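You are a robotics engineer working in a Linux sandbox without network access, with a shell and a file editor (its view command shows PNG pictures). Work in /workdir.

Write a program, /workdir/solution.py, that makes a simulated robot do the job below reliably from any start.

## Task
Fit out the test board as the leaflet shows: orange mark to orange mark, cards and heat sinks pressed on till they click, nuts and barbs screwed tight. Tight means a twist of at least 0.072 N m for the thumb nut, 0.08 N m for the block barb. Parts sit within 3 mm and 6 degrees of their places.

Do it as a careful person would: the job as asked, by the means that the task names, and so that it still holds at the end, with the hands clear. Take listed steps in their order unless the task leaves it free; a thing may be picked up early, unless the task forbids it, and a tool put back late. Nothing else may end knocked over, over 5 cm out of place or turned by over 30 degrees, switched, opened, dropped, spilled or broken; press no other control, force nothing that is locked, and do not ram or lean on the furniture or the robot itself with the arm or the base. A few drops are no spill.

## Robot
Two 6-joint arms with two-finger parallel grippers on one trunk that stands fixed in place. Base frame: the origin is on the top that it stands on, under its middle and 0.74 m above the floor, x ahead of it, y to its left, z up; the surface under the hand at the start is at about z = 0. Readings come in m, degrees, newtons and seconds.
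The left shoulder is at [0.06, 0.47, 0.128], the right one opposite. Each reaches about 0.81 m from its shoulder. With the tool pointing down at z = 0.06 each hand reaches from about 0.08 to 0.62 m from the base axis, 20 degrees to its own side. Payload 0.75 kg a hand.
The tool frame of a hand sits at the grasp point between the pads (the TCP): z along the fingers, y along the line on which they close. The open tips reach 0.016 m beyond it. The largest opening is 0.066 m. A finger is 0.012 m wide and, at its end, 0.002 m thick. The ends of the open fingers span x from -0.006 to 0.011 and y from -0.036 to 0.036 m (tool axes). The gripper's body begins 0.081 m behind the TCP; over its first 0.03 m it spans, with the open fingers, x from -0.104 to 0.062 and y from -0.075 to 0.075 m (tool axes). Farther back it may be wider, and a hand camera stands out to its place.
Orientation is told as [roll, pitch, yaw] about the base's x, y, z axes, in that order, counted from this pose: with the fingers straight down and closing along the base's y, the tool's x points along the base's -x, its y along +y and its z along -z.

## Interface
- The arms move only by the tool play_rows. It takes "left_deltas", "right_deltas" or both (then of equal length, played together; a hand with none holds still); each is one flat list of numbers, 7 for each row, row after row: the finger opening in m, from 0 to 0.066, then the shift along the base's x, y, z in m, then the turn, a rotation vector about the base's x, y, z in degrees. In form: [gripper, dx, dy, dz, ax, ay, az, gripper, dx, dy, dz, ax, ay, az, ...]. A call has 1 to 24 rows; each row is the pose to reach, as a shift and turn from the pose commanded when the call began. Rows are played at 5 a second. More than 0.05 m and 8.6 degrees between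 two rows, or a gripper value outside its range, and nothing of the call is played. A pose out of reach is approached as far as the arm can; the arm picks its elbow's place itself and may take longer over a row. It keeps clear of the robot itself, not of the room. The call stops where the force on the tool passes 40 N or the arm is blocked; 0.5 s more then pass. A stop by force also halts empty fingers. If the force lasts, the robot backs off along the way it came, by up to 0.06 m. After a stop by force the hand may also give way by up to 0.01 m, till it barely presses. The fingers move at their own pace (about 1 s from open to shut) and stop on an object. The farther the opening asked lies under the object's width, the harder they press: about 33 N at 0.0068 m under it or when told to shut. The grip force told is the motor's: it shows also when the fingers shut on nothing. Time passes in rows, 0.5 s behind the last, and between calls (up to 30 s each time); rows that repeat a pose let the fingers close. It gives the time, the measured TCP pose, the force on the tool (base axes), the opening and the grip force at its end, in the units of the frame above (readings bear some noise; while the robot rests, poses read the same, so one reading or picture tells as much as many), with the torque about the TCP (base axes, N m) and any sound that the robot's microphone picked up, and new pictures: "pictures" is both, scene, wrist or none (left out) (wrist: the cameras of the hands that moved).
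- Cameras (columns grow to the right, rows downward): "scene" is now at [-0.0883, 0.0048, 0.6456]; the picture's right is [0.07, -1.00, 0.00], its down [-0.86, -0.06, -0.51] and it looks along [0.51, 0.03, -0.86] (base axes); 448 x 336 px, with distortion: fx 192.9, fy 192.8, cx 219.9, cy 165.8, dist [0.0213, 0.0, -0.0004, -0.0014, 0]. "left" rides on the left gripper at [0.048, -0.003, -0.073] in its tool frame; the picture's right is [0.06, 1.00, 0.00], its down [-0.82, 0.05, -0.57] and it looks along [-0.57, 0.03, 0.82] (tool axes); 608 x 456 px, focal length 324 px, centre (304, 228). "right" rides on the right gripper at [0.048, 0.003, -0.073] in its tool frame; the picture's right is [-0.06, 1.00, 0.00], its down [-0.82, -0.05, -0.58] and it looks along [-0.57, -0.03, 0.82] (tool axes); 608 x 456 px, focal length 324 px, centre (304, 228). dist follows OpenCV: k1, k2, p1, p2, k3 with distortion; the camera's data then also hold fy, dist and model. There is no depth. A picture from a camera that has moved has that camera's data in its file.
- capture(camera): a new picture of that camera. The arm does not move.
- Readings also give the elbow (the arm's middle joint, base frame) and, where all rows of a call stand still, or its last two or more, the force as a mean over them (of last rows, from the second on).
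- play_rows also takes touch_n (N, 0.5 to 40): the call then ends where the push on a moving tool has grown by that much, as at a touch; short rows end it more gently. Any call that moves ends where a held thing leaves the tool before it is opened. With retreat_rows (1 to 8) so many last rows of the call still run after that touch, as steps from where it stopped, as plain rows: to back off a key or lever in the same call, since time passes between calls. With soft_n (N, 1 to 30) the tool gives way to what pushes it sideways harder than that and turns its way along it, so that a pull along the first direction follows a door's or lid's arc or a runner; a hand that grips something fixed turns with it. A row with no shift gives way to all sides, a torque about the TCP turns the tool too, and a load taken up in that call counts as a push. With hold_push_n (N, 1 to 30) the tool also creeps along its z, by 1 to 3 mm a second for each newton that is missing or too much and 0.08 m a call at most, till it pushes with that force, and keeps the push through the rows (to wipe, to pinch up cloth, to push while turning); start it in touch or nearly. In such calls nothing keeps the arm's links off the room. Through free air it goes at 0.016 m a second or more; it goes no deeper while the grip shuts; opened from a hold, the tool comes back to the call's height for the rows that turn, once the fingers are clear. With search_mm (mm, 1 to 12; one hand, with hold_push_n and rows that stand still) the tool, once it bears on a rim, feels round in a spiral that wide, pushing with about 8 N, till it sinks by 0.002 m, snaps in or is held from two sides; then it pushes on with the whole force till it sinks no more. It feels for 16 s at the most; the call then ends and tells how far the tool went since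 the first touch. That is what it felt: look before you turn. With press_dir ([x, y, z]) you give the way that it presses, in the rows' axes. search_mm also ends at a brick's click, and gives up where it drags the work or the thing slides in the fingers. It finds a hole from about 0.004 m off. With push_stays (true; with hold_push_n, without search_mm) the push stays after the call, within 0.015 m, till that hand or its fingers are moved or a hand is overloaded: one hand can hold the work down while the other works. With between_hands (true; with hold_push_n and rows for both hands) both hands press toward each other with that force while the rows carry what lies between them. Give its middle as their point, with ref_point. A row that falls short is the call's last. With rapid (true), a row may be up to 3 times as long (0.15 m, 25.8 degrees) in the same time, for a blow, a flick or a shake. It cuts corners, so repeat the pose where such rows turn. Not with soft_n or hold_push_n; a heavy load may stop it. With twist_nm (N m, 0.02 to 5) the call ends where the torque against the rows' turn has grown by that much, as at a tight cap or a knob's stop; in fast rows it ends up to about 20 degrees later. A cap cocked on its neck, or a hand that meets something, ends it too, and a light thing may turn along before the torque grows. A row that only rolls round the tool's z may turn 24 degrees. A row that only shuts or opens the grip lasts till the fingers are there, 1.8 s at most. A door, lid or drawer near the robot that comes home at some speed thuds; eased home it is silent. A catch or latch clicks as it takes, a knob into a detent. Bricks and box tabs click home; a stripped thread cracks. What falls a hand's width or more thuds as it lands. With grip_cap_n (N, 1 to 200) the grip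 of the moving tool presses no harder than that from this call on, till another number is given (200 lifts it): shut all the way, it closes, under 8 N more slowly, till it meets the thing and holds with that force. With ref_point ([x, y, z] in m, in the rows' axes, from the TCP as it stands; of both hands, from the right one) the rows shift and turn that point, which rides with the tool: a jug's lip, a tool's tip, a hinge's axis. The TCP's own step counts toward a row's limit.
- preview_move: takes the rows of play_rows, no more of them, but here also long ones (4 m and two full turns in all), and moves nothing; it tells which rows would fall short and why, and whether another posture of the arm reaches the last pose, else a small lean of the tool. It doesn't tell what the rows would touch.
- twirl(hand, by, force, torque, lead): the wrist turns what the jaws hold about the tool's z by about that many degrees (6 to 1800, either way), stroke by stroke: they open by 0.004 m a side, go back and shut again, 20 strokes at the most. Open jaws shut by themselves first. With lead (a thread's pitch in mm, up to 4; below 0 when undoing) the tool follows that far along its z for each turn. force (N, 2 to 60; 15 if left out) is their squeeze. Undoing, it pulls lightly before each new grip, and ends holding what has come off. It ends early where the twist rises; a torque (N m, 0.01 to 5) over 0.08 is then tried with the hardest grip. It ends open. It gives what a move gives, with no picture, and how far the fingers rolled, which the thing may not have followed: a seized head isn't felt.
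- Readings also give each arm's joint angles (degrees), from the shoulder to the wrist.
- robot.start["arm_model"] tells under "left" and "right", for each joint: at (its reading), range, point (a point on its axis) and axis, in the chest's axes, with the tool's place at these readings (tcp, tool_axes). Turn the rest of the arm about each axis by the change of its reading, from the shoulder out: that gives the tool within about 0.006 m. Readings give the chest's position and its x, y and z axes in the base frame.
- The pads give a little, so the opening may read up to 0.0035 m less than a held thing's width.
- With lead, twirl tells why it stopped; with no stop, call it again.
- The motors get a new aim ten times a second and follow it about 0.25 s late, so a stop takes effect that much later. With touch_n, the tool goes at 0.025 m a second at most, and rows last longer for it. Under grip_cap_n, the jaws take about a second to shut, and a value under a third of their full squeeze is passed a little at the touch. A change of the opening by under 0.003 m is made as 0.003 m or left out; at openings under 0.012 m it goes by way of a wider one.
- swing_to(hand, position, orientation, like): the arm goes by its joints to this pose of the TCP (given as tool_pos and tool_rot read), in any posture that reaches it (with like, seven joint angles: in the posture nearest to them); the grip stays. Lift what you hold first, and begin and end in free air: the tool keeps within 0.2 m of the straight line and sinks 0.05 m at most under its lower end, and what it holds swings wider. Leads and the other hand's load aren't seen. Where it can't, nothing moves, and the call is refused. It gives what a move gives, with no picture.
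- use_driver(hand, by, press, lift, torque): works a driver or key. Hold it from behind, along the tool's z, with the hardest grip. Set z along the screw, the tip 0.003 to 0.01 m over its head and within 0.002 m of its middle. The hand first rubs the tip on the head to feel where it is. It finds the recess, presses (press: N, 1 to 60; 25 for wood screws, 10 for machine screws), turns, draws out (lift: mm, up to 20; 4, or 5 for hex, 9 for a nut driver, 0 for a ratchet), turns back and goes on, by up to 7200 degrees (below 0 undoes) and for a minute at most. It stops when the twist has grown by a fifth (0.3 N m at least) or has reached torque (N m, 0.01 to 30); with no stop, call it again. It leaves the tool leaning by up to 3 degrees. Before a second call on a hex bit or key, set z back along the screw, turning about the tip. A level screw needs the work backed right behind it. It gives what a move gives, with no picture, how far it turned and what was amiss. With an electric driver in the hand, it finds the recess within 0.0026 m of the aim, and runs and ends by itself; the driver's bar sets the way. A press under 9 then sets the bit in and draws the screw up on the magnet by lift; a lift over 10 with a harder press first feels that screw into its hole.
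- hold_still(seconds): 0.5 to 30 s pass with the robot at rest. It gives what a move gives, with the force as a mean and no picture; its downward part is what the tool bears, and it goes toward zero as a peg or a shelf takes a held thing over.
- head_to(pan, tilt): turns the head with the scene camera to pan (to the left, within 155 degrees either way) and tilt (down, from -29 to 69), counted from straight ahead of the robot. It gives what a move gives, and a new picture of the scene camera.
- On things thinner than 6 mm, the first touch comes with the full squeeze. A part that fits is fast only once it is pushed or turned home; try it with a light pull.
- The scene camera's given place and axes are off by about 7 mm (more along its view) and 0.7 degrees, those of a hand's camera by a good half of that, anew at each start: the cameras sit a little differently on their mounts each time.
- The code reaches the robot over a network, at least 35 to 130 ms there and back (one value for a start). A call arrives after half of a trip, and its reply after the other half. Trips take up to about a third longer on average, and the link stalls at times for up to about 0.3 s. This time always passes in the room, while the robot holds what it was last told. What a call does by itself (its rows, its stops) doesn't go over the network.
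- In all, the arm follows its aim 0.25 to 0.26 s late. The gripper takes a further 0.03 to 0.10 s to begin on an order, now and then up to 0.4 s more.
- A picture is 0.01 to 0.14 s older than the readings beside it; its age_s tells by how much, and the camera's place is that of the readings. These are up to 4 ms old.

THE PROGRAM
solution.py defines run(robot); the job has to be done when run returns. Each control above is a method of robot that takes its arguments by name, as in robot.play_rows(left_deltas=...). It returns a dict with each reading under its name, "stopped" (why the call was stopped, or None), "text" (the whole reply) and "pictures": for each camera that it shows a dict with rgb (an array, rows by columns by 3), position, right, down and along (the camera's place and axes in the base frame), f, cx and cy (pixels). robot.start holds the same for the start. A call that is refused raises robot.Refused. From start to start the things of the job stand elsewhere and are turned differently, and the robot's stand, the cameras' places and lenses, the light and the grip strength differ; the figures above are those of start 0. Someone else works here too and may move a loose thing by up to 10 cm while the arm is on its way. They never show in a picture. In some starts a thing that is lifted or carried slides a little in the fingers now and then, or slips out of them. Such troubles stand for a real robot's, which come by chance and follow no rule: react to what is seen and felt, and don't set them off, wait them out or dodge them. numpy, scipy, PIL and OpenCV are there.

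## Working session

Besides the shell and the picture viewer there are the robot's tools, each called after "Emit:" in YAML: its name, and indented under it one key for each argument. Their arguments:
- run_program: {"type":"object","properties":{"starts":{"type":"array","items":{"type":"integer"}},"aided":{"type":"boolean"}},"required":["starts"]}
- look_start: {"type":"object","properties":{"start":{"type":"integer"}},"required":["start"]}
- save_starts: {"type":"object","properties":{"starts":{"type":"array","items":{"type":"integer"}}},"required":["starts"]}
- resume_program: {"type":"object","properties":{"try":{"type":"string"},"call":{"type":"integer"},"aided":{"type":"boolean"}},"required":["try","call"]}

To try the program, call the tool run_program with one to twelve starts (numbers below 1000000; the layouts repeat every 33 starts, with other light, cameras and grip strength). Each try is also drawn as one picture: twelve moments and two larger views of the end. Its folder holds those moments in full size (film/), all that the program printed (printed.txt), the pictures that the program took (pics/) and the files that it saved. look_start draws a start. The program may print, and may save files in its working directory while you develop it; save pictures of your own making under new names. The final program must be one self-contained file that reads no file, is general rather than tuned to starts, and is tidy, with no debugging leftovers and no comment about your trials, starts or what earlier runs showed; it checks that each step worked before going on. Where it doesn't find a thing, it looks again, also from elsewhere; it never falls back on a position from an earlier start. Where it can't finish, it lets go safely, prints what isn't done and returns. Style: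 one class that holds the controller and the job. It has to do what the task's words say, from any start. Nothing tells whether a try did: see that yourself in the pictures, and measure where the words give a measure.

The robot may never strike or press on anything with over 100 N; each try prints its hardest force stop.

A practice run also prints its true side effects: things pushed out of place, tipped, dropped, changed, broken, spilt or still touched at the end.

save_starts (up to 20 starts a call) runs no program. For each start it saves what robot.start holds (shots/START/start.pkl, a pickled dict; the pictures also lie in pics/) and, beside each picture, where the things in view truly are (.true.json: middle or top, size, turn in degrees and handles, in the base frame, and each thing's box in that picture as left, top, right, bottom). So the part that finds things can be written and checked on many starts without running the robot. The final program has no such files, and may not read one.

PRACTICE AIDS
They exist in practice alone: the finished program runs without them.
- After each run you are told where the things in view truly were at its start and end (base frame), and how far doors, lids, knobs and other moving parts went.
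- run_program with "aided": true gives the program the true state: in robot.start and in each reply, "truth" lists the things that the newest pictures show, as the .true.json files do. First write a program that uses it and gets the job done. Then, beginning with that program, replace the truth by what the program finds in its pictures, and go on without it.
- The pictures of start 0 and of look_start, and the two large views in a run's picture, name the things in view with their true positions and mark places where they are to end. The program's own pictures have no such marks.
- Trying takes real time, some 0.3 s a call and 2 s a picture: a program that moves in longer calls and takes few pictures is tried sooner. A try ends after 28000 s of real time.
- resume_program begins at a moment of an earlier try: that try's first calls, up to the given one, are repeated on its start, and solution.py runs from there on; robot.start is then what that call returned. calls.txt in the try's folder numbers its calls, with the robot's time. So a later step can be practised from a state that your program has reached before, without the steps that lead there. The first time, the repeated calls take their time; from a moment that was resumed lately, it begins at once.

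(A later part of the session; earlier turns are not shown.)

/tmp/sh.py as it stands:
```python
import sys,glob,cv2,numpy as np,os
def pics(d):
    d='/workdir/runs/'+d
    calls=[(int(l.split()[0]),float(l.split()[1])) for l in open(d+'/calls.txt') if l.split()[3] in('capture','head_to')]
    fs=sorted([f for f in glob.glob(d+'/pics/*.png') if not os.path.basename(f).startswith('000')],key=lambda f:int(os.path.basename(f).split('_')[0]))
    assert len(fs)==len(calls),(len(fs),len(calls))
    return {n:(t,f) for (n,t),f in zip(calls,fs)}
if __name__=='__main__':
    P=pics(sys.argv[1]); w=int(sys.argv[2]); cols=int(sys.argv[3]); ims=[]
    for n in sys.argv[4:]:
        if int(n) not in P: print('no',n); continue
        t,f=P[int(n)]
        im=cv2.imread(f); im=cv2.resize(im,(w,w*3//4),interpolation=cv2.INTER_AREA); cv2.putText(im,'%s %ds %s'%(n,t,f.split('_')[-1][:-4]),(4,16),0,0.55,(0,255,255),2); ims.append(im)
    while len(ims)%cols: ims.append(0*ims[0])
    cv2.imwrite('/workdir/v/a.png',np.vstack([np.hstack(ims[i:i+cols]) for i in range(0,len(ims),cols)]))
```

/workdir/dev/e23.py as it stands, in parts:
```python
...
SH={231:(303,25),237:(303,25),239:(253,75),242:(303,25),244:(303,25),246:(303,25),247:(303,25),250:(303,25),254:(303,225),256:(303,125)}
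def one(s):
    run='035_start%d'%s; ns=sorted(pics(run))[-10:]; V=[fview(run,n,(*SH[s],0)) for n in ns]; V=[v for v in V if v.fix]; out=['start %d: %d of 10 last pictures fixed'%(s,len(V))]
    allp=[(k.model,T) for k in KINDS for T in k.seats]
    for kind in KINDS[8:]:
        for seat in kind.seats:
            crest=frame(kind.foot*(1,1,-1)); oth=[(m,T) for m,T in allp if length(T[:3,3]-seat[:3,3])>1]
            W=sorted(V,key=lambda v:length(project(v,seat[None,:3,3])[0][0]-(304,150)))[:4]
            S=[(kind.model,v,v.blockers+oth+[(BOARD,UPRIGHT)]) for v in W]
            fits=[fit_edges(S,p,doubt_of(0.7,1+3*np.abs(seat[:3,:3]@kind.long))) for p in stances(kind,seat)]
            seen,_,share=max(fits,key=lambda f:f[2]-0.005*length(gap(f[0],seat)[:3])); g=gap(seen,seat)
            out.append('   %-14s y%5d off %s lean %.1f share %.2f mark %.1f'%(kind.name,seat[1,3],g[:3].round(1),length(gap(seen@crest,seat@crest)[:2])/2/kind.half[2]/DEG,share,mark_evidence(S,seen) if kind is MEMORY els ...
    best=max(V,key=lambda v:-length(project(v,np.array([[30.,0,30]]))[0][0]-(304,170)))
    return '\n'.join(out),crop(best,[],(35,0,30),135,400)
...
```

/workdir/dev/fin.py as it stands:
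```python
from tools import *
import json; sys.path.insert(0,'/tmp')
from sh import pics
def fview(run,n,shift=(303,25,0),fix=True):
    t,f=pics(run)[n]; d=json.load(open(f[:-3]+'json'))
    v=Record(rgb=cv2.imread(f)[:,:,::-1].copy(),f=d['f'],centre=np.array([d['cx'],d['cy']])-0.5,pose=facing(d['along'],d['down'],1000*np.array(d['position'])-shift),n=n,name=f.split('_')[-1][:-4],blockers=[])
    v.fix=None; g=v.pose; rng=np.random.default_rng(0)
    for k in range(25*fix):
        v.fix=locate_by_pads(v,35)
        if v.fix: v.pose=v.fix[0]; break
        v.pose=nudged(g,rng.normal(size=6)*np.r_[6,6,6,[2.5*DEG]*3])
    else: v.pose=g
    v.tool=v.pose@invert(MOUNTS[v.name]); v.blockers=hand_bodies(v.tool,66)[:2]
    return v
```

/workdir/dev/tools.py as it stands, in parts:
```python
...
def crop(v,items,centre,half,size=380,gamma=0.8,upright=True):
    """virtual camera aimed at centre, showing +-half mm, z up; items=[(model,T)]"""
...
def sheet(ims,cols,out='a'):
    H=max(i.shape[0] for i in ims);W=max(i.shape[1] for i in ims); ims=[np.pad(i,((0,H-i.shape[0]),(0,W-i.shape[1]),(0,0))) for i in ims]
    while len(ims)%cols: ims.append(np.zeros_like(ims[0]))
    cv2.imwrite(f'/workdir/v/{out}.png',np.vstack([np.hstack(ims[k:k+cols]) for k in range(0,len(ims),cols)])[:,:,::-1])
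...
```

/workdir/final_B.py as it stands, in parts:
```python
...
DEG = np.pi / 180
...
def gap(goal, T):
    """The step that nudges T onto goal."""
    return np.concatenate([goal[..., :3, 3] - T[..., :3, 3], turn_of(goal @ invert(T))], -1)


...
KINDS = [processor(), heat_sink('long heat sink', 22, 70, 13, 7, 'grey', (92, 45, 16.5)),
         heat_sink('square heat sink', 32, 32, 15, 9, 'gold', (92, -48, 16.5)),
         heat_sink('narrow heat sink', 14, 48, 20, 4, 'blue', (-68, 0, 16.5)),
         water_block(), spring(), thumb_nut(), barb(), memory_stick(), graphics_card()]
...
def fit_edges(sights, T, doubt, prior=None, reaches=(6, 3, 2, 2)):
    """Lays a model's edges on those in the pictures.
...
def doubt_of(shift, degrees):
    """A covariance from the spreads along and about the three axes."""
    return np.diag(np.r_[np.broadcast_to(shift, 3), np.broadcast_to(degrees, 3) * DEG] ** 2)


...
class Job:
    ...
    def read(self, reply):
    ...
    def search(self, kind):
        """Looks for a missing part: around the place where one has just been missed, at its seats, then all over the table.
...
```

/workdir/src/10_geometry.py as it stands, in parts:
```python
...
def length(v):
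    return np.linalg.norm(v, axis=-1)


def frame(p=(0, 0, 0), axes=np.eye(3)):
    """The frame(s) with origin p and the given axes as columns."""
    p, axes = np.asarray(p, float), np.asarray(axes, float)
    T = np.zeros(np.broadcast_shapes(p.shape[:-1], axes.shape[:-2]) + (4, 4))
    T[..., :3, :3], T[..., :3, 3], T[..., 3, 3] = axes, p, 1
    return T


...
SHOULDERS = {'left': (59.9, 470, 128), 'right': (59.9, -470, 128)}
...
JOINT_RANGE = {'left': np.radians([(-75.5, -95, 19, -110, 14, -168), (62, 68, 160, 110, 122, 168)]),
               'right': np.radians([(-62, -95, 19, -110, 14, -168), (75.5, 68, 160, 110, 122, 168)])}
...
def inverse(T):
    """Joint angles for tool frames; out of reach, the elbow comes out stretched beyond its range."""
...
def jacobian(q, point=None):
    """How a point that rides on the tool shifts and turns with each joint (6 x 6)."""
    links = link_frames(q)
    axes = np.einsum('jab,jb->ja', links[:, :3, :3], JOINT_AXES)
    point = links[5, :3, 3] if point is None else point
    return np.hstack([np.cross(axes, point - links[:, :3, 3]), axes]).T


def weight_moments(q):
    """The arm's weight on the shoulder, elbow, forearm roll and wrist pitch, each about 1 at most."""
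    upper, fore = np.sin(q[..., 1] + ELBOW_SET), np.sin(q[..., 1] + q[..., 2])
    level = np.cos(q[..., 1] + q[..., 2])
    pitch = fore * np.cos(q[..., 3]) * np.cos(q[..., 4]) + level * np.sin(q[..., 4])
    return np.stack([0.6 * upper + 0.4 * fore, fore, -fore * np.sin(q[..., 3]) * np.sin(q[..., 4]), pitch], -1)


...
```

View /workdir/v/a.png

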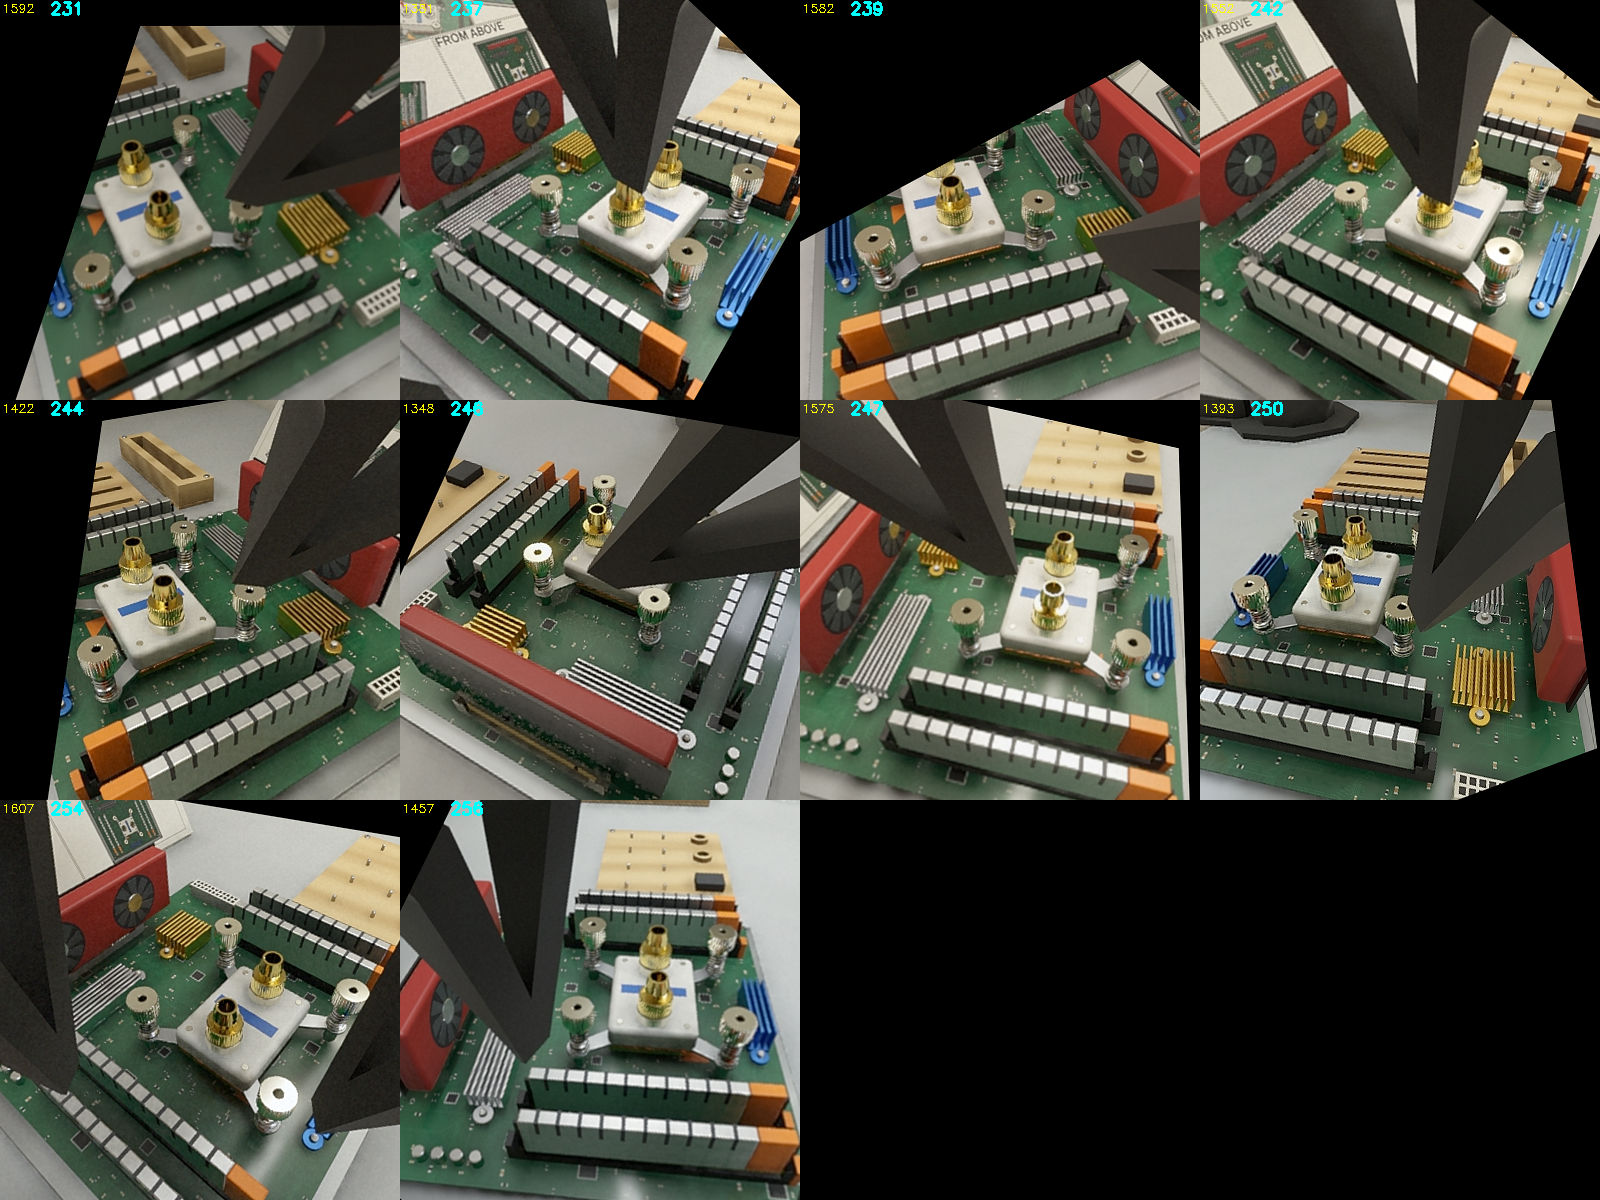

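```bash
cd /workdir; awk '$2>425 && $2<562' runs/035_start254/calls.txt | cut -c1-150 | head -90; awk 'length>130' solution.py
```

```text
284 426.1 s play_rows
285 426.1 s capture
286 428.3 s play_rows
287 428.4 s capture
288 430.8 s play_rows
289 434.3 s play_rows
290 434.4 s capture
291 436.2 s play_rows
292 437.5 s play_rows
293 438.7 s play_rows
294 440.4 s play_rows
295 441.2 s play_rows
296 443.6 s play_rows
297 443.6 s capture
298 447.5 s play_rows
299 447.5 s capture
300 449.4 s play_rows
301 450.7 s play_rows
302 451.7 s play_rows
303 452.6 s play_rows
304 453.6 s play_rows
305 455.5 s play_rows
306 460.6 s play_rows
307 465.0 s play_rows
308 466.4 s play_rows
309 466.4 s capture
310 468.2 s play_rows
311 468.3 s capture
312 471.1 s play_rows
313 473.7 s play_rows
314 473.8 s capture
315 475.6 s play_rows
316 476.9 s play_rows
317 478.1 s play_rows
318 479.3 s play_rows
319 480.4 s play_rows
320 481.7 s play_rows
321 482.9 s play_rows
322 484.0 s play_rows
323 485.5 s play_rows
324 486.3 s play_rows
325 488.6 s play_rows
326 488.7 s capture
327 491.6 s play_rows
328 492.4 s swing_to
329 493.4 s play_rows
330 495.4 s play_rows
331 496.1 s swing_to
332 497.1 s play_rows
333 499.3 s play_rows
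334 500.1 s swing_to
335 501.1 s play_rows
336 503.1 s play_rows
337 503.8 s swing_to
338 504.8 s play_rows
339 508.4 s play_rows
340 509.2 s swing_to
341 510.2 s play_rows
342 512.2 s play_rows
343 513.0 s swing_to
344 513.9 s play_rows
345 517.9 s play_rows
346 521.9 s play_rows
347 525.8 s play_rows
348 529.4 s play_rows
349 532.5 s play_rows
350 533.3 s play_rows
351 533.4 s capture
352 533.5 s capture
353 536.3 s play_rows
354 536.4 s capture
355 536.5 s capture
356 538.1 s play_rows
357 539.3 s play_rows
358 540.9 s play_rows
359 543.6 s play_rows
360 543.7 s capture
361 543.8 s capture
362 545.3 s play_rows
363 546.2 s play_rows
364 547.2 s play_rows
365 549.0 s play_rows
366 552.6 s play_rows
367 555.8 s play_rows
368 557.3 s play_rows
369 558.1 s play_rows
370 558.1 s capture
371 560.4 s play_rows
372 561.1 s play_rows
373 561.2 s capture
            fits = [fit_edges(sights, pose, doubt_of(0.5, 1 + 3 * np.abs(seat[:3, :3] @ kind.long))) for pose in stances(kind, seat)]
```

```bash
cd /workdir/dev; cat > e24.py <<'E'
from fin import *
from e23 import SH
import re
ims=[]
for s in SH:
    run='035_start%d'%s; t=float(re.search(r'(\d+) s  Fitted: processor',open(f'/workdir/runs/{run}/printed.txt').read()).group(1))
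    ns=[n for n,(tt,f) in sorted(pics(run).items()) if tt<=t+0.6][-2:]; V=[fview(run,n,(*SH[s],0)) for n in ns]; k=KINDS[0]
    seen,_,share=fit_edges([(k.model,v,v.blockers) for v in V],k.seats[0],doubt_of(1,3)); g=gap(seen,k.seats[0]); print(s,g[:3].round(1),(g[3:]/DEG).round(1),'%.2f'%share)
    im=crop(V[-1],[],(0,0,20),50,300); cv2.putText(im,str(s),(50,14),0,0.55,(0,255,255),2); ims.append(im)
sheet(ims,5,'b')
E
./py e24.py; python3 /tmp/sh.py 035_start254 400 4 299 309 311 314 326 351 352 354
```

```text
231 [0.1 0.3 0.3] [ 0.5 -0.2 -0.1] 0.61
237 [ 0.2 -0.1  0. ] [-0.1  0.3 -0. ] 0.61
239 [-0.3  0.2 -0.1] [ 0.6 -0.3 -0.2] 0.70
242 [-0.1 -0.1 -0.3] [ 0.2 -0.5  0.1] 0.70
244 [ 0.  -0.1 -0. ] [ 0.6 -0.4  0.3] 0.73
246 [-0.1  0.2  0.2] [-0.  -0.5 -0.2] 0.64
247 [ 0.2 -0.3 -0. ] [0.2 0.2 0. ] 0.68
250 [ 0.1  0.3 -0. ] [ 0.4 -0.1 -0. ] 0.77
254 [-0. -0.  0.] [ 0.8 -0.5 -0.2] 0.63
256 [-0.3 -0.2 -0. ] [0.5 0.5 0.1] 0.67
```

View /workdir/v/b.png

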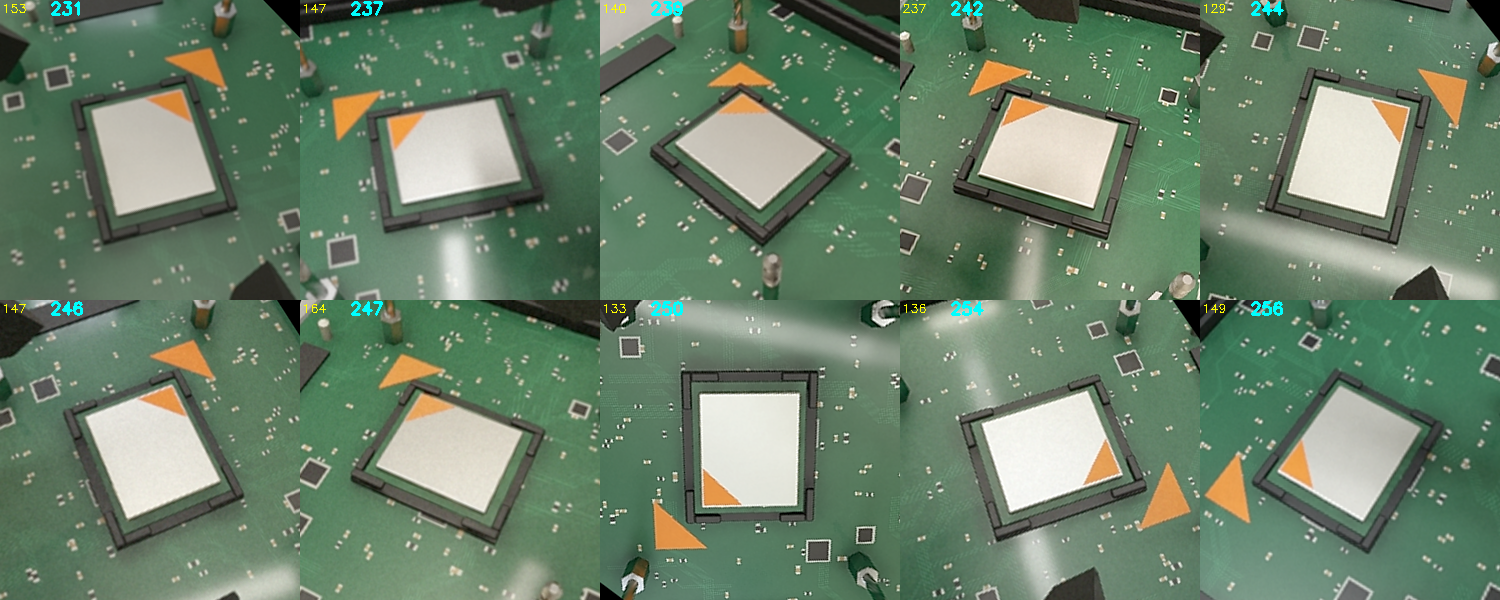

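View /workdir/v/a.png

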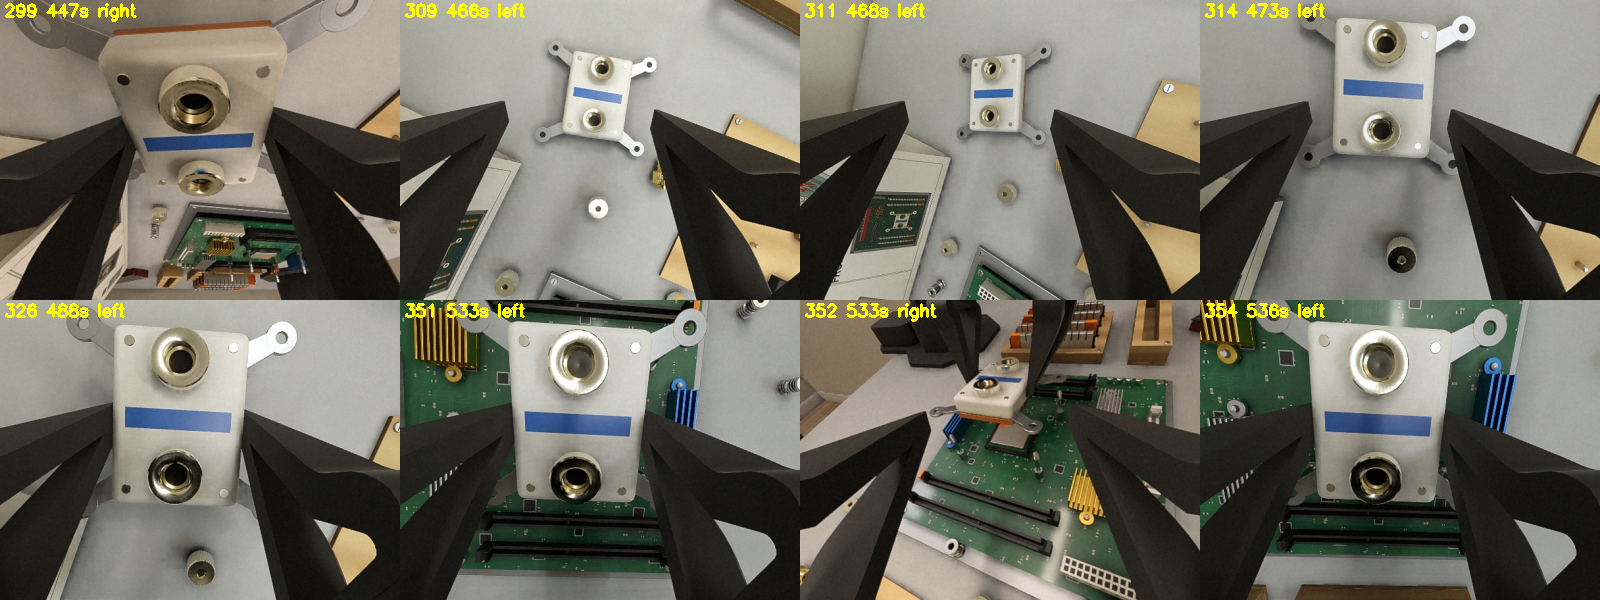

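```bash
cd /workdir/dev; cat > e25.py <<'E'
from fin import *
v=fview('035_start254',326,(0,0,0),False); T=v.tool; print(T.round(2)); q=inverse(frame(-np.array(SHOULDERS['left']))@T); print(q/DEG, length(T[:3,3]-SHOULDERS['left']), weight_moments(q[None]))
print(np.linalg.svd(jacobian(q)[:3,:3])[1]); print(JOINT_RANGE['left']/DEG)
E
./py e25.py; cat ../src/10_geometry.py | sed -n 95,243p; cat ../src/22_room.py | sed -n 1,145p
```

```text
[[  0.23  -0.97   0.09 491.46]
 [ -0.82  -0.25  -0.52 -56.58]
 [  0.52   0.04  -0.85  62.71]
 [  0.     0.     0.     1.  ]]
[ -45.73   61.33   26.17  -18.63   66.6  -147.28] 683.9557641544894 [[0.97 1.   0.29 0.42]]
[792.65 680.6  102.15]
[[ -75.5  -95.    19.  -110.    14.  -168. ]
 [  62.    68.   160.   110.   122.   168. ]]

# ------------------------------------------------------------------------------------ the arms

UPPER_ARM, ELBOW_SET, FOREARM, HAND = np.hypot(59.55, 300), np.arctan2(59.55, 300), 300.0, 199.7
SHOULDERS = {'left': (59.9, 470, 128), 'right': (59.9, -470, 128)}
MOUNTS = {'left': frame((47.7, -2.85, -72.1)) @ turn(np.radians((-28.07, -26.43, 83.64))),
          'right': frame((47.7, 2.85, -73.6)) @ turn(np.radians((-26.86, -28.51, 90.21)))}
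DOWN = frame(axes=np.diag([-1.0, 1.0, -1.0]))
JOINT_AXES = np.array([Z, Y, Y, Z, Y, Z])
LINKS = np.array([0 * Z, 0 * Z, (59.55, 0, 300), FOREARM * Z, 0 * Z, HAND * Z])
JOINT_RANGE = {'left': np.radians([(-75.5, -95, 19, -110, 14, -168), (62, 68, 160, 110, 122, 168)]),
               'right': np.radians([(-62, -95, 19, -110, 14, -168), (75.5, 68, 160, 110, 122, 168)])}
SAG, FRICTION = np.radians([0, 1.43, 0.55, 0.45, 0.2, 0]), np.radians([0.15, 0.22, 0.17, 0.1, 0.14, 0.12])
JITTER = np.radians([0.1, 0.14, 0.2, 0.14, 0.18, 0.19])
STIFFNESS = np.array([200, 550, 550, 110, 250, 50]) * 1000.0  # N mm for a radian
# What is unknown about an arm: joint offsets, sag of four joints, shoulder frame, hand length, camera mount.
ARM_SPREAD = np.r_[[3 * DEG] * 6, [0.3 * DEG] * 4, 25, 25, 2, 0.3 * DEG, 0.3 * DEG, 0.1 * DEG,
                   1, [3] * 3, [0.7 * DEG] * 3]


def link_frames(q):
    """The frames behind the six joints, from the shoulder; the last is the tool's."""
    steps = turn(np.asarray(q)[..., None] * JOINT_AXES)
    steps[..., :3, 3] = LINKS
    for j in range(1, 6):
        steps[..., j, :, :] = steps[..., j - 1, :, :] @ steps[..., j, :, :]
    return steps


def forward(q):
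    return link_frames(q)[..., 5, :, :]


def shoulder_and_elbow(radius, height):
    cosine = (radius ** 2 + height ** 2 - UPPER_ARM ** 2 - FOREARM ** 2) / (2 * UPPER_ARM * FOREARM)
    bend = np.arccos(np.clip(cosine, -1, 1))
    lift = np.arctan2(FOREARM * np.sin(bend), UPPER_ARM + FOREARM * np.cos(bend))
    return np.arctan2(radius, height) - lift - ELBOW_SET, bend + ELBOW_SET


def inverse(T):
    """Joint angles for tool frames; out of reach, the elbow comes out stretched beyond its range."""
    x, y, z = np.moveaxis(T[..., :3, 3] - HAND * T[..., :3, 2], -1, 0)
    waist = np.arctan2(y, x)
    shoulder, elbow = shoulder_and_elbow(np.hypot(x, y), z)
    M = about(Y, -shoulder - elbow) @ about(Z, -waist) @ T
    return np.stack([waist, shoulder, elbow, np.arctan2(M[..., 1, 2], M[..., 0, 2]),
                     np.arccos(np.clip(M[..., 2, 2], -1, 1)), np.arctan2(M[..., 2, 1], -M[..., 2, 0])], -1)


def to_cylinder(q):
    """Coordinates in which a straight way keeps the hand's height and lean and the joints' ranges."""
    upper, fore = q[1] + ELBOW_SET, q[1] + q[2]
    return np.array([q[0], UPPER_ARM * np.sin(upper) + FOREARM * np.sin(fore),
                     UPPER_ARM * np.cos(upper) + FOREARM * np.cos(fore), q[3], fore + q[4], q[5]])


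def from_cylinder(c):
    shoulder, elbow = shoulder_and_elbow(c[..., 1], c[..., 2])
    return np.stack([c[..., 0], shoulder, elbow, c[..., 3], c[..., 4] - shoulder - elbow, c[..., 5]], -1)


def jacobian(q, point=None):
    """How a point that rides on the tool shifts and turns with each joint (6 x 6)."""
    links = link_frames(q)
    axes = np.einsum('jab,jb->ja', links[:, :3, :3], JOINT_AXES)
    point = links[5, :3, 3] if point is None else point
    return np.hstack([np.cross(axes, point - links[:, :3, 3]), axes]).T


def weight_moments(q):
    """The arm's weight on the shoulder, elbow, forearm roll and wrist pitch, each about 1 at most."""
    upper, fore = np.sin(q[..., 1] + ELBOW_SET), np.sin(q[..., 1] + q[..., 2])
    level = np.cos(q[..., 1] + q[..., 2])
    pitch = fore * np.cos(q[..., 3]) * np.cos(q[..., 4]) + level * np.sin(q[..., 4])
    return np.stack([0.6 * upper + 0.4 * fore, fore, -fore * np.sin(q[..., 3]) * np.sin(q[..., 4]), pitch], -1)


def dead_band(q):
    """How far the joints' aims may lie from their readings without moving them: the middle and half the width."""
    sag = SAG * np.r_[0, weight_moments(q), 0]
    return -sag, FRICTION + 0.53 * np.abs(sag)


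def joint_errors(arm, q):
    errors = np.zeros_like(q) + arm.errors[:6]
    errors[..., 1:5] += arm.errors[6:10] * weight_moments(q)
    return errors


def shoulder_frame(arm):
    return nudged(arm.shoulder, arm.errors[10:16])


def mount_frame(arm):
    return nudged(MOUNTS[arm.name], arm.errors[17:23])


def true_tool(arm, q):
    """Where the tool truly is in the world when the joints read q."""
    return true_links(arm, q)[2]


def true_links(arm, q):
    """The frames of the upper arm, the forearm and the tool."""
    links = shoulder_frame(arm) @ link_frames(q + joint_errors(arm, q))
    return links[..., 1, :, :], links[..., 2, :, :], backed(links[..., 5, :, :], -arm.errors[16])


def joints_for(arm, T):
    """What the joints read when the tool is truly at T."""
    q = inverse(invert(shoulder_frame(arm)) @ backed(T, arm.errors[16]))
    return q - joint_errors(arm, q - arm.errors[:6])


def within_range(arm, q, margin=0.0):
    low, high = JOINT_RANGE[arm.name]
    return ((q > low + margin) & (q < high - margin)).all(-1)


def camera_model(arm, q):
    """The hand camera's true frame, and its derivative by the arm's unknown errors (6 x 23)."""
    base, true_q = shoulder_frame(arm), q + joint_errors(arm, q)
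    tool = true_tool(arm, q)
    camera = tool @ mount_frame(arm)
    joints = np.kron(np.eye(2), base[:3, :3]) @ jacobian(true_q, (invert(base) @ camera)[:3, 3])
    stand = np.eye(6)
    stand[:3, 3:] = np.cross(np.eye(3), camera[:3, 3] - base[:3, 3]).T
    return camera, np.hstack([joints, joints[:, 1:5] * weight_moments(q), stand,
                              np.r_[tool[:3, 2], 0, 0, 0][:, None], np.kron(np.eye(2), tool[:3, :3])])


def refit_arm(arm):
    """Fits the arm's errors to all its sightings of the board and of its own fingers."""
    for _ in range(3):
        normal, right = np.diag(ARM_SPREAD ** -2.0), -arm.errors / ARM_SPREAD ** 2
        for q, seen, weight in arm.sightings:
            if q is None:
                miss, slope = gap(seen, mount_frame(arm)), np.eye(23)[17:]
            else:
                camera, slope = camera_model(arm, q)
                miss = gap(seen, camera)
            trust = 1 / np.sqrt(1 + miss @ weight @ miss / 20)
            normal += trust * slope.T @ weight @ slope
            right += trust * slope.T @ weight @ miss
        step = np.linalg.solve(normal, right)
        arm.errors, arm.doubt = arm.errors + step, np.linalg.inv(normal)
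        if np.abs(step / ARM_SPREAD).max() < 0.01:
            break
STUDS, MEMORY_ROWS = grid((44, -44), (40, -40)), (78, -78, 102, -102)
POSTS = [(92, 85), (92, 5), (92, -27), (92, -69), (-68, 29), (-68, -29)]
RACK_ROWS = (187, 219, 251, 283)


def slot(half):
    """A card slot along x, with a tower at each end."""
    return [box(2 * half, 8.4, (14, 21.7)), box((-half, 9 - half), 8.4, (14, 29.7)),
            box((half - 9, half), 8.4, (14, 29.7))]


def trough(outer, inner, floor, top):
    """A block with a groove; outer and inner are each a range in x and one in y."""
    (x0, x1), (y0, y1), (a0, a1), (b0, b1) = *outer, *inner
    return [box(*outer, (0, floor), seen=False), box((x0, a0), (y0, y1), (0, top)), box((a1, x1), (y0, y1), (0, top)),
            box((x0, x1), (y0, b0), (0, top)), box((x0, x1), (b1, y1), (0, top))]


BOARD = build([
    box((-92, 156), 268, (0, 5)), box((-82, 146), 244, (5, BOARD_TOP)), box(51.4, 44, (14, 17.8)),
    box((82, 102), (12, 78), (14, 16.5)), box((77, 107), (-63, -33), (14, 16.5)), box((-74, -62), 44, (14, 16.5)),
    box((82, 122), (107, 118), (14, 27)), box((82, 136), (-119, -106), (14, 29)),
    *[drum(4, (14, 23.5), at) for at in POSTS], *[drum(8, (14, 26.8), at) for at in STUDS],
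    *[drum(4, (14, 53.7), at) for at in STUDS], *placed(frame((134, 10, 0)) @ about(Z, np.pi / 2), slot(48.8)),
    *[piece for y in MEMORY_ROWS for piece in placed(frame(y * Y), slot(73))]], 3)
PCB = build(BOARD.pieces[1:], 200)
STORES = build([
    *[piece for y in RACK_ROWS for piece in trough(((-88, 72), (y - 16, y + 16)), ((-76, 60), (y - 4, y + 4)), 4, 18)],
    *trough(((105, 149), (172, 348)), ((116, 134), (184, 336)), 4, 28),
    box((-85, 59), (-348, -172), (0, 4)), box((-73, -49), (-221, -195), (0, 14)),
    *[drum(3.4, (0, 10), at) for at in grid((-13, 27), (-197, -239, -281, -323))],
    *[piece for y in (-272, -318) for piece in ring(22, 14.2, (0, 10), (-58, y))]], 3)
RACK = build([box((-88, 72), (171, 299), (0, 18)), box((105, 149), (172, 348), (0, 28))], 200)
ROOM = build([box((-460, 440), (630, 640), (0, 3000)), box((432, 440), (-760, 640), (0, 3000)),
              box((-88, 160), (-760, -450), (0, 22)), box((-75, 145), (-760, -470), (0, 105)),
              box((215, 440), (-760, -580), (0, 280))], 200)
MAST = build([drum(96, (0, 50)), drum(80, (0, 110)), drum(60, (0, 900))], 200)
ARM_FOOT = build([drum(212, (-128, -116)), drum(136, (-128, -40)), box((-195, 0), 115, (-128, -55))], 200)
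LEAFLET = build([solid(np.vstack([grid((-96, 96), (-210, 210), [0]), grid([52.5], (-210, 210), [265])]), seen=False),
                 mark([(-96.3, -210, 0), (-96.3, 210, 0), (52.2, 210, 265), (52.2, -210, 265)], (-0.87, 0, 0.49), 'grey')], 6)
# The leaflet may stand anywhere in here until it has been seen.
LEAFLET_ROOM = build([solid(np.vstack([grid((205, 440), (-275, 310), [0]), grid((355, 440), (-275, 310), [275])]))], 200)
TABLE = np.array([(-360, -440), (415, 595)])
MAP_CORNER, MAP_SHAPE = np.array([-460, -760]), (900, 1400)
MARGINS, SIDE_MARGINS = (0.8, 3, 7, 14, 24), (1, 3, 8, 12, 20)

# ------------------------------------------------------------------------------------ the hands

TIP, PAD_MIDDLE = 16.0, 3.2


def finger(side):
    """One finger with its inner face at y = 0. The marks are the lines of its outline that the camera sees."""
    body = np.array([(-1.7, 0, TIP), (8.2, 0, TIP), (-1.7, 1.8, TIP), (8.2, 1.8, TIP), (15.3, 13, -15), (-10, 13, -15),
                     (-22, 0, -57), (26, 0, -57), (-22, 26, -57), (26, 26, -57), *grid((-22, 26), (0, 26), [-74])])
    lines = np.array([(body[3], body[4]), (body[1], body[0]), (body[0], (-13.3, 2.8, -30))])
    flip, toward = np.array([1, side, 1]), unit((48, 0, -73))
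    return build([solid(body * flip, seen=False)], 2), build(
        [box(1, 1, (-300, -299), seen=False), *[mark(line * flip, toward) for line in lines]], 2)


def outline_points(model, spacing):
    """Points all over a model, about that far apart."""
    dense = build([solid(piece.corners) for piece in model.pieces if piece.normal is None], spacing / 2)
    points = np.vstack([dense.edges[:, :3], dense.skin[:, :3]])
    return np.vstack([model.corners, points[np.unique(np.floor(points / spacing), axis=0, return_index=True)[1]]])


FINGERS, FINGER_LINES = ({side: finger(side)[k] for side in (-1, 1)} for k in (0, 1))
PALM = build([box(44, 152, (-99, -73)), box((-104, 25), 50, (-137, -96)), box((-124, -60), 50, (-145, -112)),
              box((20, 66), 44, (-112, -66)), box(64, 64, (-225, -130))], 200)
UPPER = build([box(44, 56, (110, 270)), box((-25, 85), 96, (255, 325))], 200)
FORE = build([box(50, 96, (-25, 90)), box(56, 64, (90, 325))], 200)
FINGER_POINTS = np.vstack([points[(points[:, 2] <= high) & (points[:, 2] > low)] for points, high, low in (
    (outline_points(FINGERS[1], 3.5), TIP, 6), (outline_points(FINGERS[1], 8), 6, -25),
    (outline_points(FINGERS[1], 16), -25, -80))])
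PALM_POINTS = np.vstack([outline_points(build(PALM.pieces[:-1], 200), 18), outline_points(build(PALM.pieces[-1:], 200), 40)])
UPPER_POINTS, FORE_POINTS = outline_points(UPPER, 70), outline_points(FORE, 70)
HAND_MARKS = np.array([(0, 0, TIP), (0, 75, -75), (0, -75, -75)])


def hand_points(opening):
    """Points on the hand, and for each the least margin (a place in MARGINS) that it keeps."""
    one = FINGER_POINTS + opening / 2 * Y
    points = np.vstack([one, one * (1, -1, 1), PALM_POINTS])
    return points, (points[:, 2] < 6).astype(int) + (points[:, 2] < -40)


def off_own_body(arm, q):
    """About how much nearer to the arm's foot or to the mast the robot, going by its readings, would let the hand get."""
    tools, room = frame(SHOULDERS[arm.name]) @ forward(q), np.full(len(q), 99.0)
    for axis, radii, least in ((SHOULDERS[arm.name][:2], (108, 116, 118, 112, 102, 114, 118), 76), ((0, 0), (58,) * 7, 36)):
        near = length(tools[:, :2, 3] - axis) < 310
        x, y, z = np.moveaxis(carry(np.float32(tools[near]), np.float32(hand_points(66)[0][::3])) - (*axis, 0), -1, 0)
        limit = np.interp(np.abs(np.arctan2(y, x)), np.arange(7) * 20 * DEG, radii) - np.maximum(np.abs(z - 66) - 31, 0)
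        room[near] = np.minimum(room[near], (np.hypot(x, y) - np.maximum(limit, least)).min(1))
    return room


def hand_bodies(tool, opening):
    return [(FINGERS[side], tool @ frame(side * opening / 2 * Y)) for side in (-1, 1)] + [(PALM, tool)]


def touching(points, margin, bodies):
    """Which points come nearer to one of the bodies (a model and its frame) than the margin."""
    hit, margin = np.zeros(points.shape[:-1], bool), np.broadcast_to(margin, points.shape[:-1])
    for model, T in bodies:
        corners = carry(T, model.corners)
        near = ((points > corners.min(0) - MARGINS[-1]) & (points < corners.max(0) + MARGINS[-1])).all(-1)
        if near.any():
            hit[near] |= distance_to(model, carry(invert(T), points[near])) < margin[near]
    return hit


def heap(heights, model, T):
    """Raises a height map (1 mm cells, heights in 0.1 mm) to the top of a model."""
    normals = model.planes[:, :3] @ T[:3, :3].T
    planes = np.float32(np.c_[normals, model.planes[:, 3] - normals @ T[:3, 3] - 0.2])
    solids = [piece for piece in model.pieces if piece.normal is None]
    for piece, own in zip(solids, np.split(planes, model.firsts[1:])):
        corners = carry(T, piece.corners)[:, :2] - MAP_CORNER
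        low, high = np.clip([corners.min(0), corners.max(0) + 2], 0, MAP_SHAPE).astype(int)
        x, y = (np.arange(low[k], high[k], dtype=np.float32) + MAP_CORNER[k] for k in (0, 1))
        top, bottom = np.full((2, len(x), len(y)), [[[3000]], [[-1000]]], np.float32)
        for a, b, c, d in own:
            level = -(a * x[:, None] + b * y + d) / (c if abs(c) > 1e-5 else 1e-5)
            top, bottom = (np.minimum(top, level), bottom) if c > -1e-5 else (top, np.maximum(bottom, level))
        window = heights[low[0]:high[0], low[1]:high[1]]
        window[:] = np.maximum(window, np.where(top >= bottom, 10 * top - 2, 0))


def cell_of(points):
    i = np.clip(points[..., 0] + np.float32(0.5 - MAP_CORNER[0]), 0, MAP_SHAPE[0] - 1).astype(np.int32)
    j = np.clip(points[..., 1] + np.float32(0.5 - MAP_CORNER[1]), 0, MAP_SHAPE[1] - 1).astype(np.int32)
    return i * MAP_SHAPE[1] + j


def height_at(heights, points):
    return heights.take(cell_of(points)) / 10


def with_margins(heights):
    """The height map grown by each of the margins."""
    return np.stack([cv2.dilate(heights, np.ones((2 * side + 1,) * 2, np.uint8)) + np.int16(10 * margin)
                     for side, margin in zip(SIDE_MARGINS, MARGINS)])
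```

```bash
cd /workdir; cat > solution.py <<'E'
def run(robot):
    print(robot.start['text'])
    robot.capture(camera='left'); robot.capture(camera='scene')
    print(robot.hold_still(seconds=1)['text'])
E
```

```text
(no output)
```

Emit:
resume_program:
  try: "035_start254"
  call: 327

```text
start 254: the program ran to its end; ended at 493 s after 3 calls; force stops 1, the hardest at 40 N; side effects: water block is still touched; picture: runs/036_start254/film.png
truly, at the start (base frame, m): processor middle [0.289, -0.031, 0.01], turned -2.0 degrees; water block middle [0.485, -0.074, 0.014], turned -4.0 degrees; mounting spring middle [0.299, 0.097, 0.014], turned 75.0 degrees; mounting spring middle [0.18, 0.131, 0.009], turned -105.0 degrees; narrow heat sink middle [0.134, 0.584, 0.007], turned -52.0 degrees; long heat sink middle [0.347, 0.582, 0.007], turned 34.0 degrees; square heat sink middle [0.137, 0.274, 0.008], turned 78.0 degrees; thumb nut middle [0.491, 0.111, 0.008], turned -93.0 degrees; thumb nut middle [0.338, 0.068, 0.008], turned 128.0 degrees; thumb nut middle [0.158, 0.093, 0.008], turned -120.0 degrees; thumb nut middle [0.447, 0.016, 0.008], turned -101.0 degrees; block barb middle [0.404, -0.039, 0.01], turned -13.0 degrees; block barb middle [0.155, 0.018, 0.01], turned 20.0 degrees; memory stick middle [0.295, 0.508, 0.022], turned -90.0 degrees; memory stick middle [0.295, 0.476, 0.022], turned -90.0 degrees; memory stick middle [0.295, 0.444, 0.022], turned 90.0 degrees
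truly, at the end (base frame, m): processor middle [0.303, 0.225, 0.02], turned -90.0 degrees; water block middle [0.478, -0.054, 0.02], turned 101.0 degrees; mounting spring middle [0.137, 0.187, 0.009], turned -77.0 degrees; mounting spring middle [0.18, 0.131, 0.009], turned -105.0 degrees; narrow heat sink middle [0.235, 0.225, 0.027], turned 90.0 degrees; long heat sink middle [0.395, 0.27, 0.023], turned 90.0 degrees; square heat sink middle [0.395, 0.177, 0.024], turned 90.0 degrees; thumb nut middle [0.491, 0.111, 0.008], turned -93.0 degrees; thumb nut middle [0.338, 0.068, 0.008], turned 128.0 degrees; thumb nut middle [0.158, 0.093, 0.008], turned -120.0 degrees; thumb nut middle [0.447, 0.016, 0.008], turned -101.0 degrees; block barb middle [0.404, -0.039, 0.01], turned -13.0 degrees; block barb middle [0.155, 0.018, 0.01], turned 20.0 degrees; memory stick middle [0.295, 0.508, 0.022], turned -90.0 degrees; memory stick middle [0.295, 0.444, 0.022], turned 90.0 degrees; memory stick middle [0.295, 0.412, 0.022], turned -90.0 degrees
t: 491.6
left_tool_pos: [0.4793, -0.0436, 0.0358]
left_tool_rot: [0.6, 25.3, 98.0]
left_force: [1.8, -2.9, -1.8]
left_ft_torque: [0.04, 0.05, -0.02]
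left_grip_width: 0.0536
left_gripper_force: 32.6
left_joint angles: [46.3, 61.9, 0.0, 28.2, 16.0, 69.9, 141.3]
left_elbow: [0.2623, 0.258, 0.2171]
right_tool_pos: [0.2664, -0.5684, 0.2248]
right_tool_rot: [0.0, 0.2, -25.2]
right_force: [0.1, 0.6, -0.1]
right_ft_torque: [-0.01, 0.0, 0.02]
right_grip_width: 0.0636
right_gripper_force: 0.0
right_joint angles: [-25.5, -24.5, 0.0, 114.7, 0.0, 90.0, -0.4]
right_elbow: [-0.0041, -0.4398, 0.426]
left joints allow a turn about the tool's z of: [310.0, -30.0]
chest position: [0.0001, -0.0, 0.1281]
chest axes: [[1.0, 0.0, 0.0], [0.0, 1.0, 0.0], [0.0, 0.0, 1.0]]
head pan, tilt: [0.0, 57.9]
stops so far: 1, the hardest at 40 N
stopped in row 10 (left hand): the force on the tool passed its limit at 40 N (the readings are from after the stop); the commanded pose is now the measured one
t: 493.3
left_tool_pos: [0.4792, -0.0435, 0.0354]
left_tool_rot: [0.6, 25.3, 98.0]
left_force: [1.8, -1.6, -2.2]
left_mean force: [2.07, -2.15, -2.07]
left_ft_torque: [0.03, 0.05, -0.06]
left_grip_width: 0.0536
left_gripper_force: 32.7
left_joint angles: [46.3, 61.9, 0.0, 28.2, 16.0, 69.9, 141.3]
left_elbow: [0.2623, 0.258, 0.2171]
right_tool_pos: [0.2665, -0.5684, 0.2248]
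right_tool_rot: [0.0, 0.2, -25.2]
right_force: [0.9, 0.3, 1.1]
right_mean force: [-0.19, 0.03, 0.22]
right_ft_torque: [0.01, 0.0, 0.03]
right_grip_width: 0.0636
right_gripper_force: 0.0
right_joint angles: [-25.5, -24.5, 0.0, 114.7, 0.0, 90.0, -0.4]
right_elbow: [-0.0029, -0.4401, 0.426]
chest position: [0.0001, -0.0, 0.1281]
chest axes: [[1.0, 0.0, 0.0], [0.0, 1.0, 0.0], [0.0, 0.0, 1.0]]
head pan, tilt: [0.0, 57.9]
stops so far: 1, the hardest at 40 N
```

```bash
cd /workdir; cp final_B.py solution.py; ls runs | tail -2; ls runs/036*/pics | tail -5
```

```text
035_start256
036_start254
368_left.json
368_left.png
369_scene.json
369_scene.png
```

```bash
cd /workdir; grep -h -B2 "tighten" runs/034_start9[26]/out.txt runs/034_start8[36]/out.txt | cut -c1-330; python3 - <<'E'
import re,glob,numpy as np
A=[]
for f in glob.glob('/workdir/runs/03[124]_*/out.txt'):
    L=open(f).read().split('\n')
    for i,l in enumerate(L):
        m=re.match(r'\s*\d+ tighten (\w+) (\S+)',l)
        if m: A.append((m.group(1),float(m.group(2)),re.findall(r'grew by [\d.]+|[\d.]+ N m',L[i-1])[:2]))
print(len(A)); print(sorted(round(a[1]) for a in A if a[0]=='False')); print([a for a in A if a[0]=='True'][:5]); print(A[:5])
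E
```

```text
 267 regrip [0.5 0.7 1.6 | 0.1 0.5 -0.0]  
     271 play_rows stopped in row 5 (left hand): the torque grew by the amount asked; the commanded pose is now the measured one | stopped: stopped in row 5 (left hand): the torque grew by the amount asked; the commanded pose is now the measured one
 271 tighten False 9.20 [ 0.   0.1 -0. ] [ 0.1 -1.1  2.2] 18.50  
--
 162 regrip [-0.6 -0.3 -0.3 | 0.2 -0.2 -0.0]  
     165 play_rows stopped in row 9 (right hand): the torque grew by the amount asked; the commanded pose is now the measured one | stopped: stopped in row 9 (right hand): the torque grew by the amount asked; the commanded pose is now the measured one
 165 tighten False 19.62 [ 0.1 -0.  -0.2] [ 0.6 -0.8  0.5] 16.80  
--
 178 regrip [-0.1 0.1 0.5 | 0.7 0.8 0.0]  
     181 play_rows stopped in row 8 (right hand): the torque grew by the amount asked; the commanded pose is now the measured one | stopped: stopped in row 8 (right hand): the torque grew by the amount asked; the commanded pose is now the measured one
 181 tighten False 17.50 [ 0.  -0.1 -0.1] [-0.9 -1.8  0.2] 15.60  
--
 323 regrip [-0.0 -0.1 1.4 | 0.6 0.2 -0.0]  
     326 play_rows stopped in row 4 (left hand): the torque grew by the amount asked; the commanded pose is now the measured one | stopped: stopped in row 4 (left hand): the torque grew by the amount asked; the commanded pose is now the measured one
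 326 tighten False 3.71 [ 0.1  0.  -0.1] [ 1.8 -2.5  0.7] 18.10  
74
[2, 2, 3, 3, 3, 3, 3, 3, 3, 4, 4, 4, 4, 5, 5, 6, 6, 6, 6, 7, 7, 7, 7, 7, 7, 7, 8, 8, 8, 8, 8, 9, 9, 9, 9, 9, 9, 9, 10, 10, 10, 12, 12, 12, 13, 13, 13, 14, 14, 14, 14, 14, 14, 15, 15, 15, 15, 15, 15, 16, 16, 16, 17, 18, 18, 18, 18, 20, 21, 22, 24, 29, 38]
[('True', 69.86, [])]
[('False', 3.71, []), ('False', 2.9, []), ('False', 2.89, []), ('False', 10.41, []), ('False', 17.62, [])]
```

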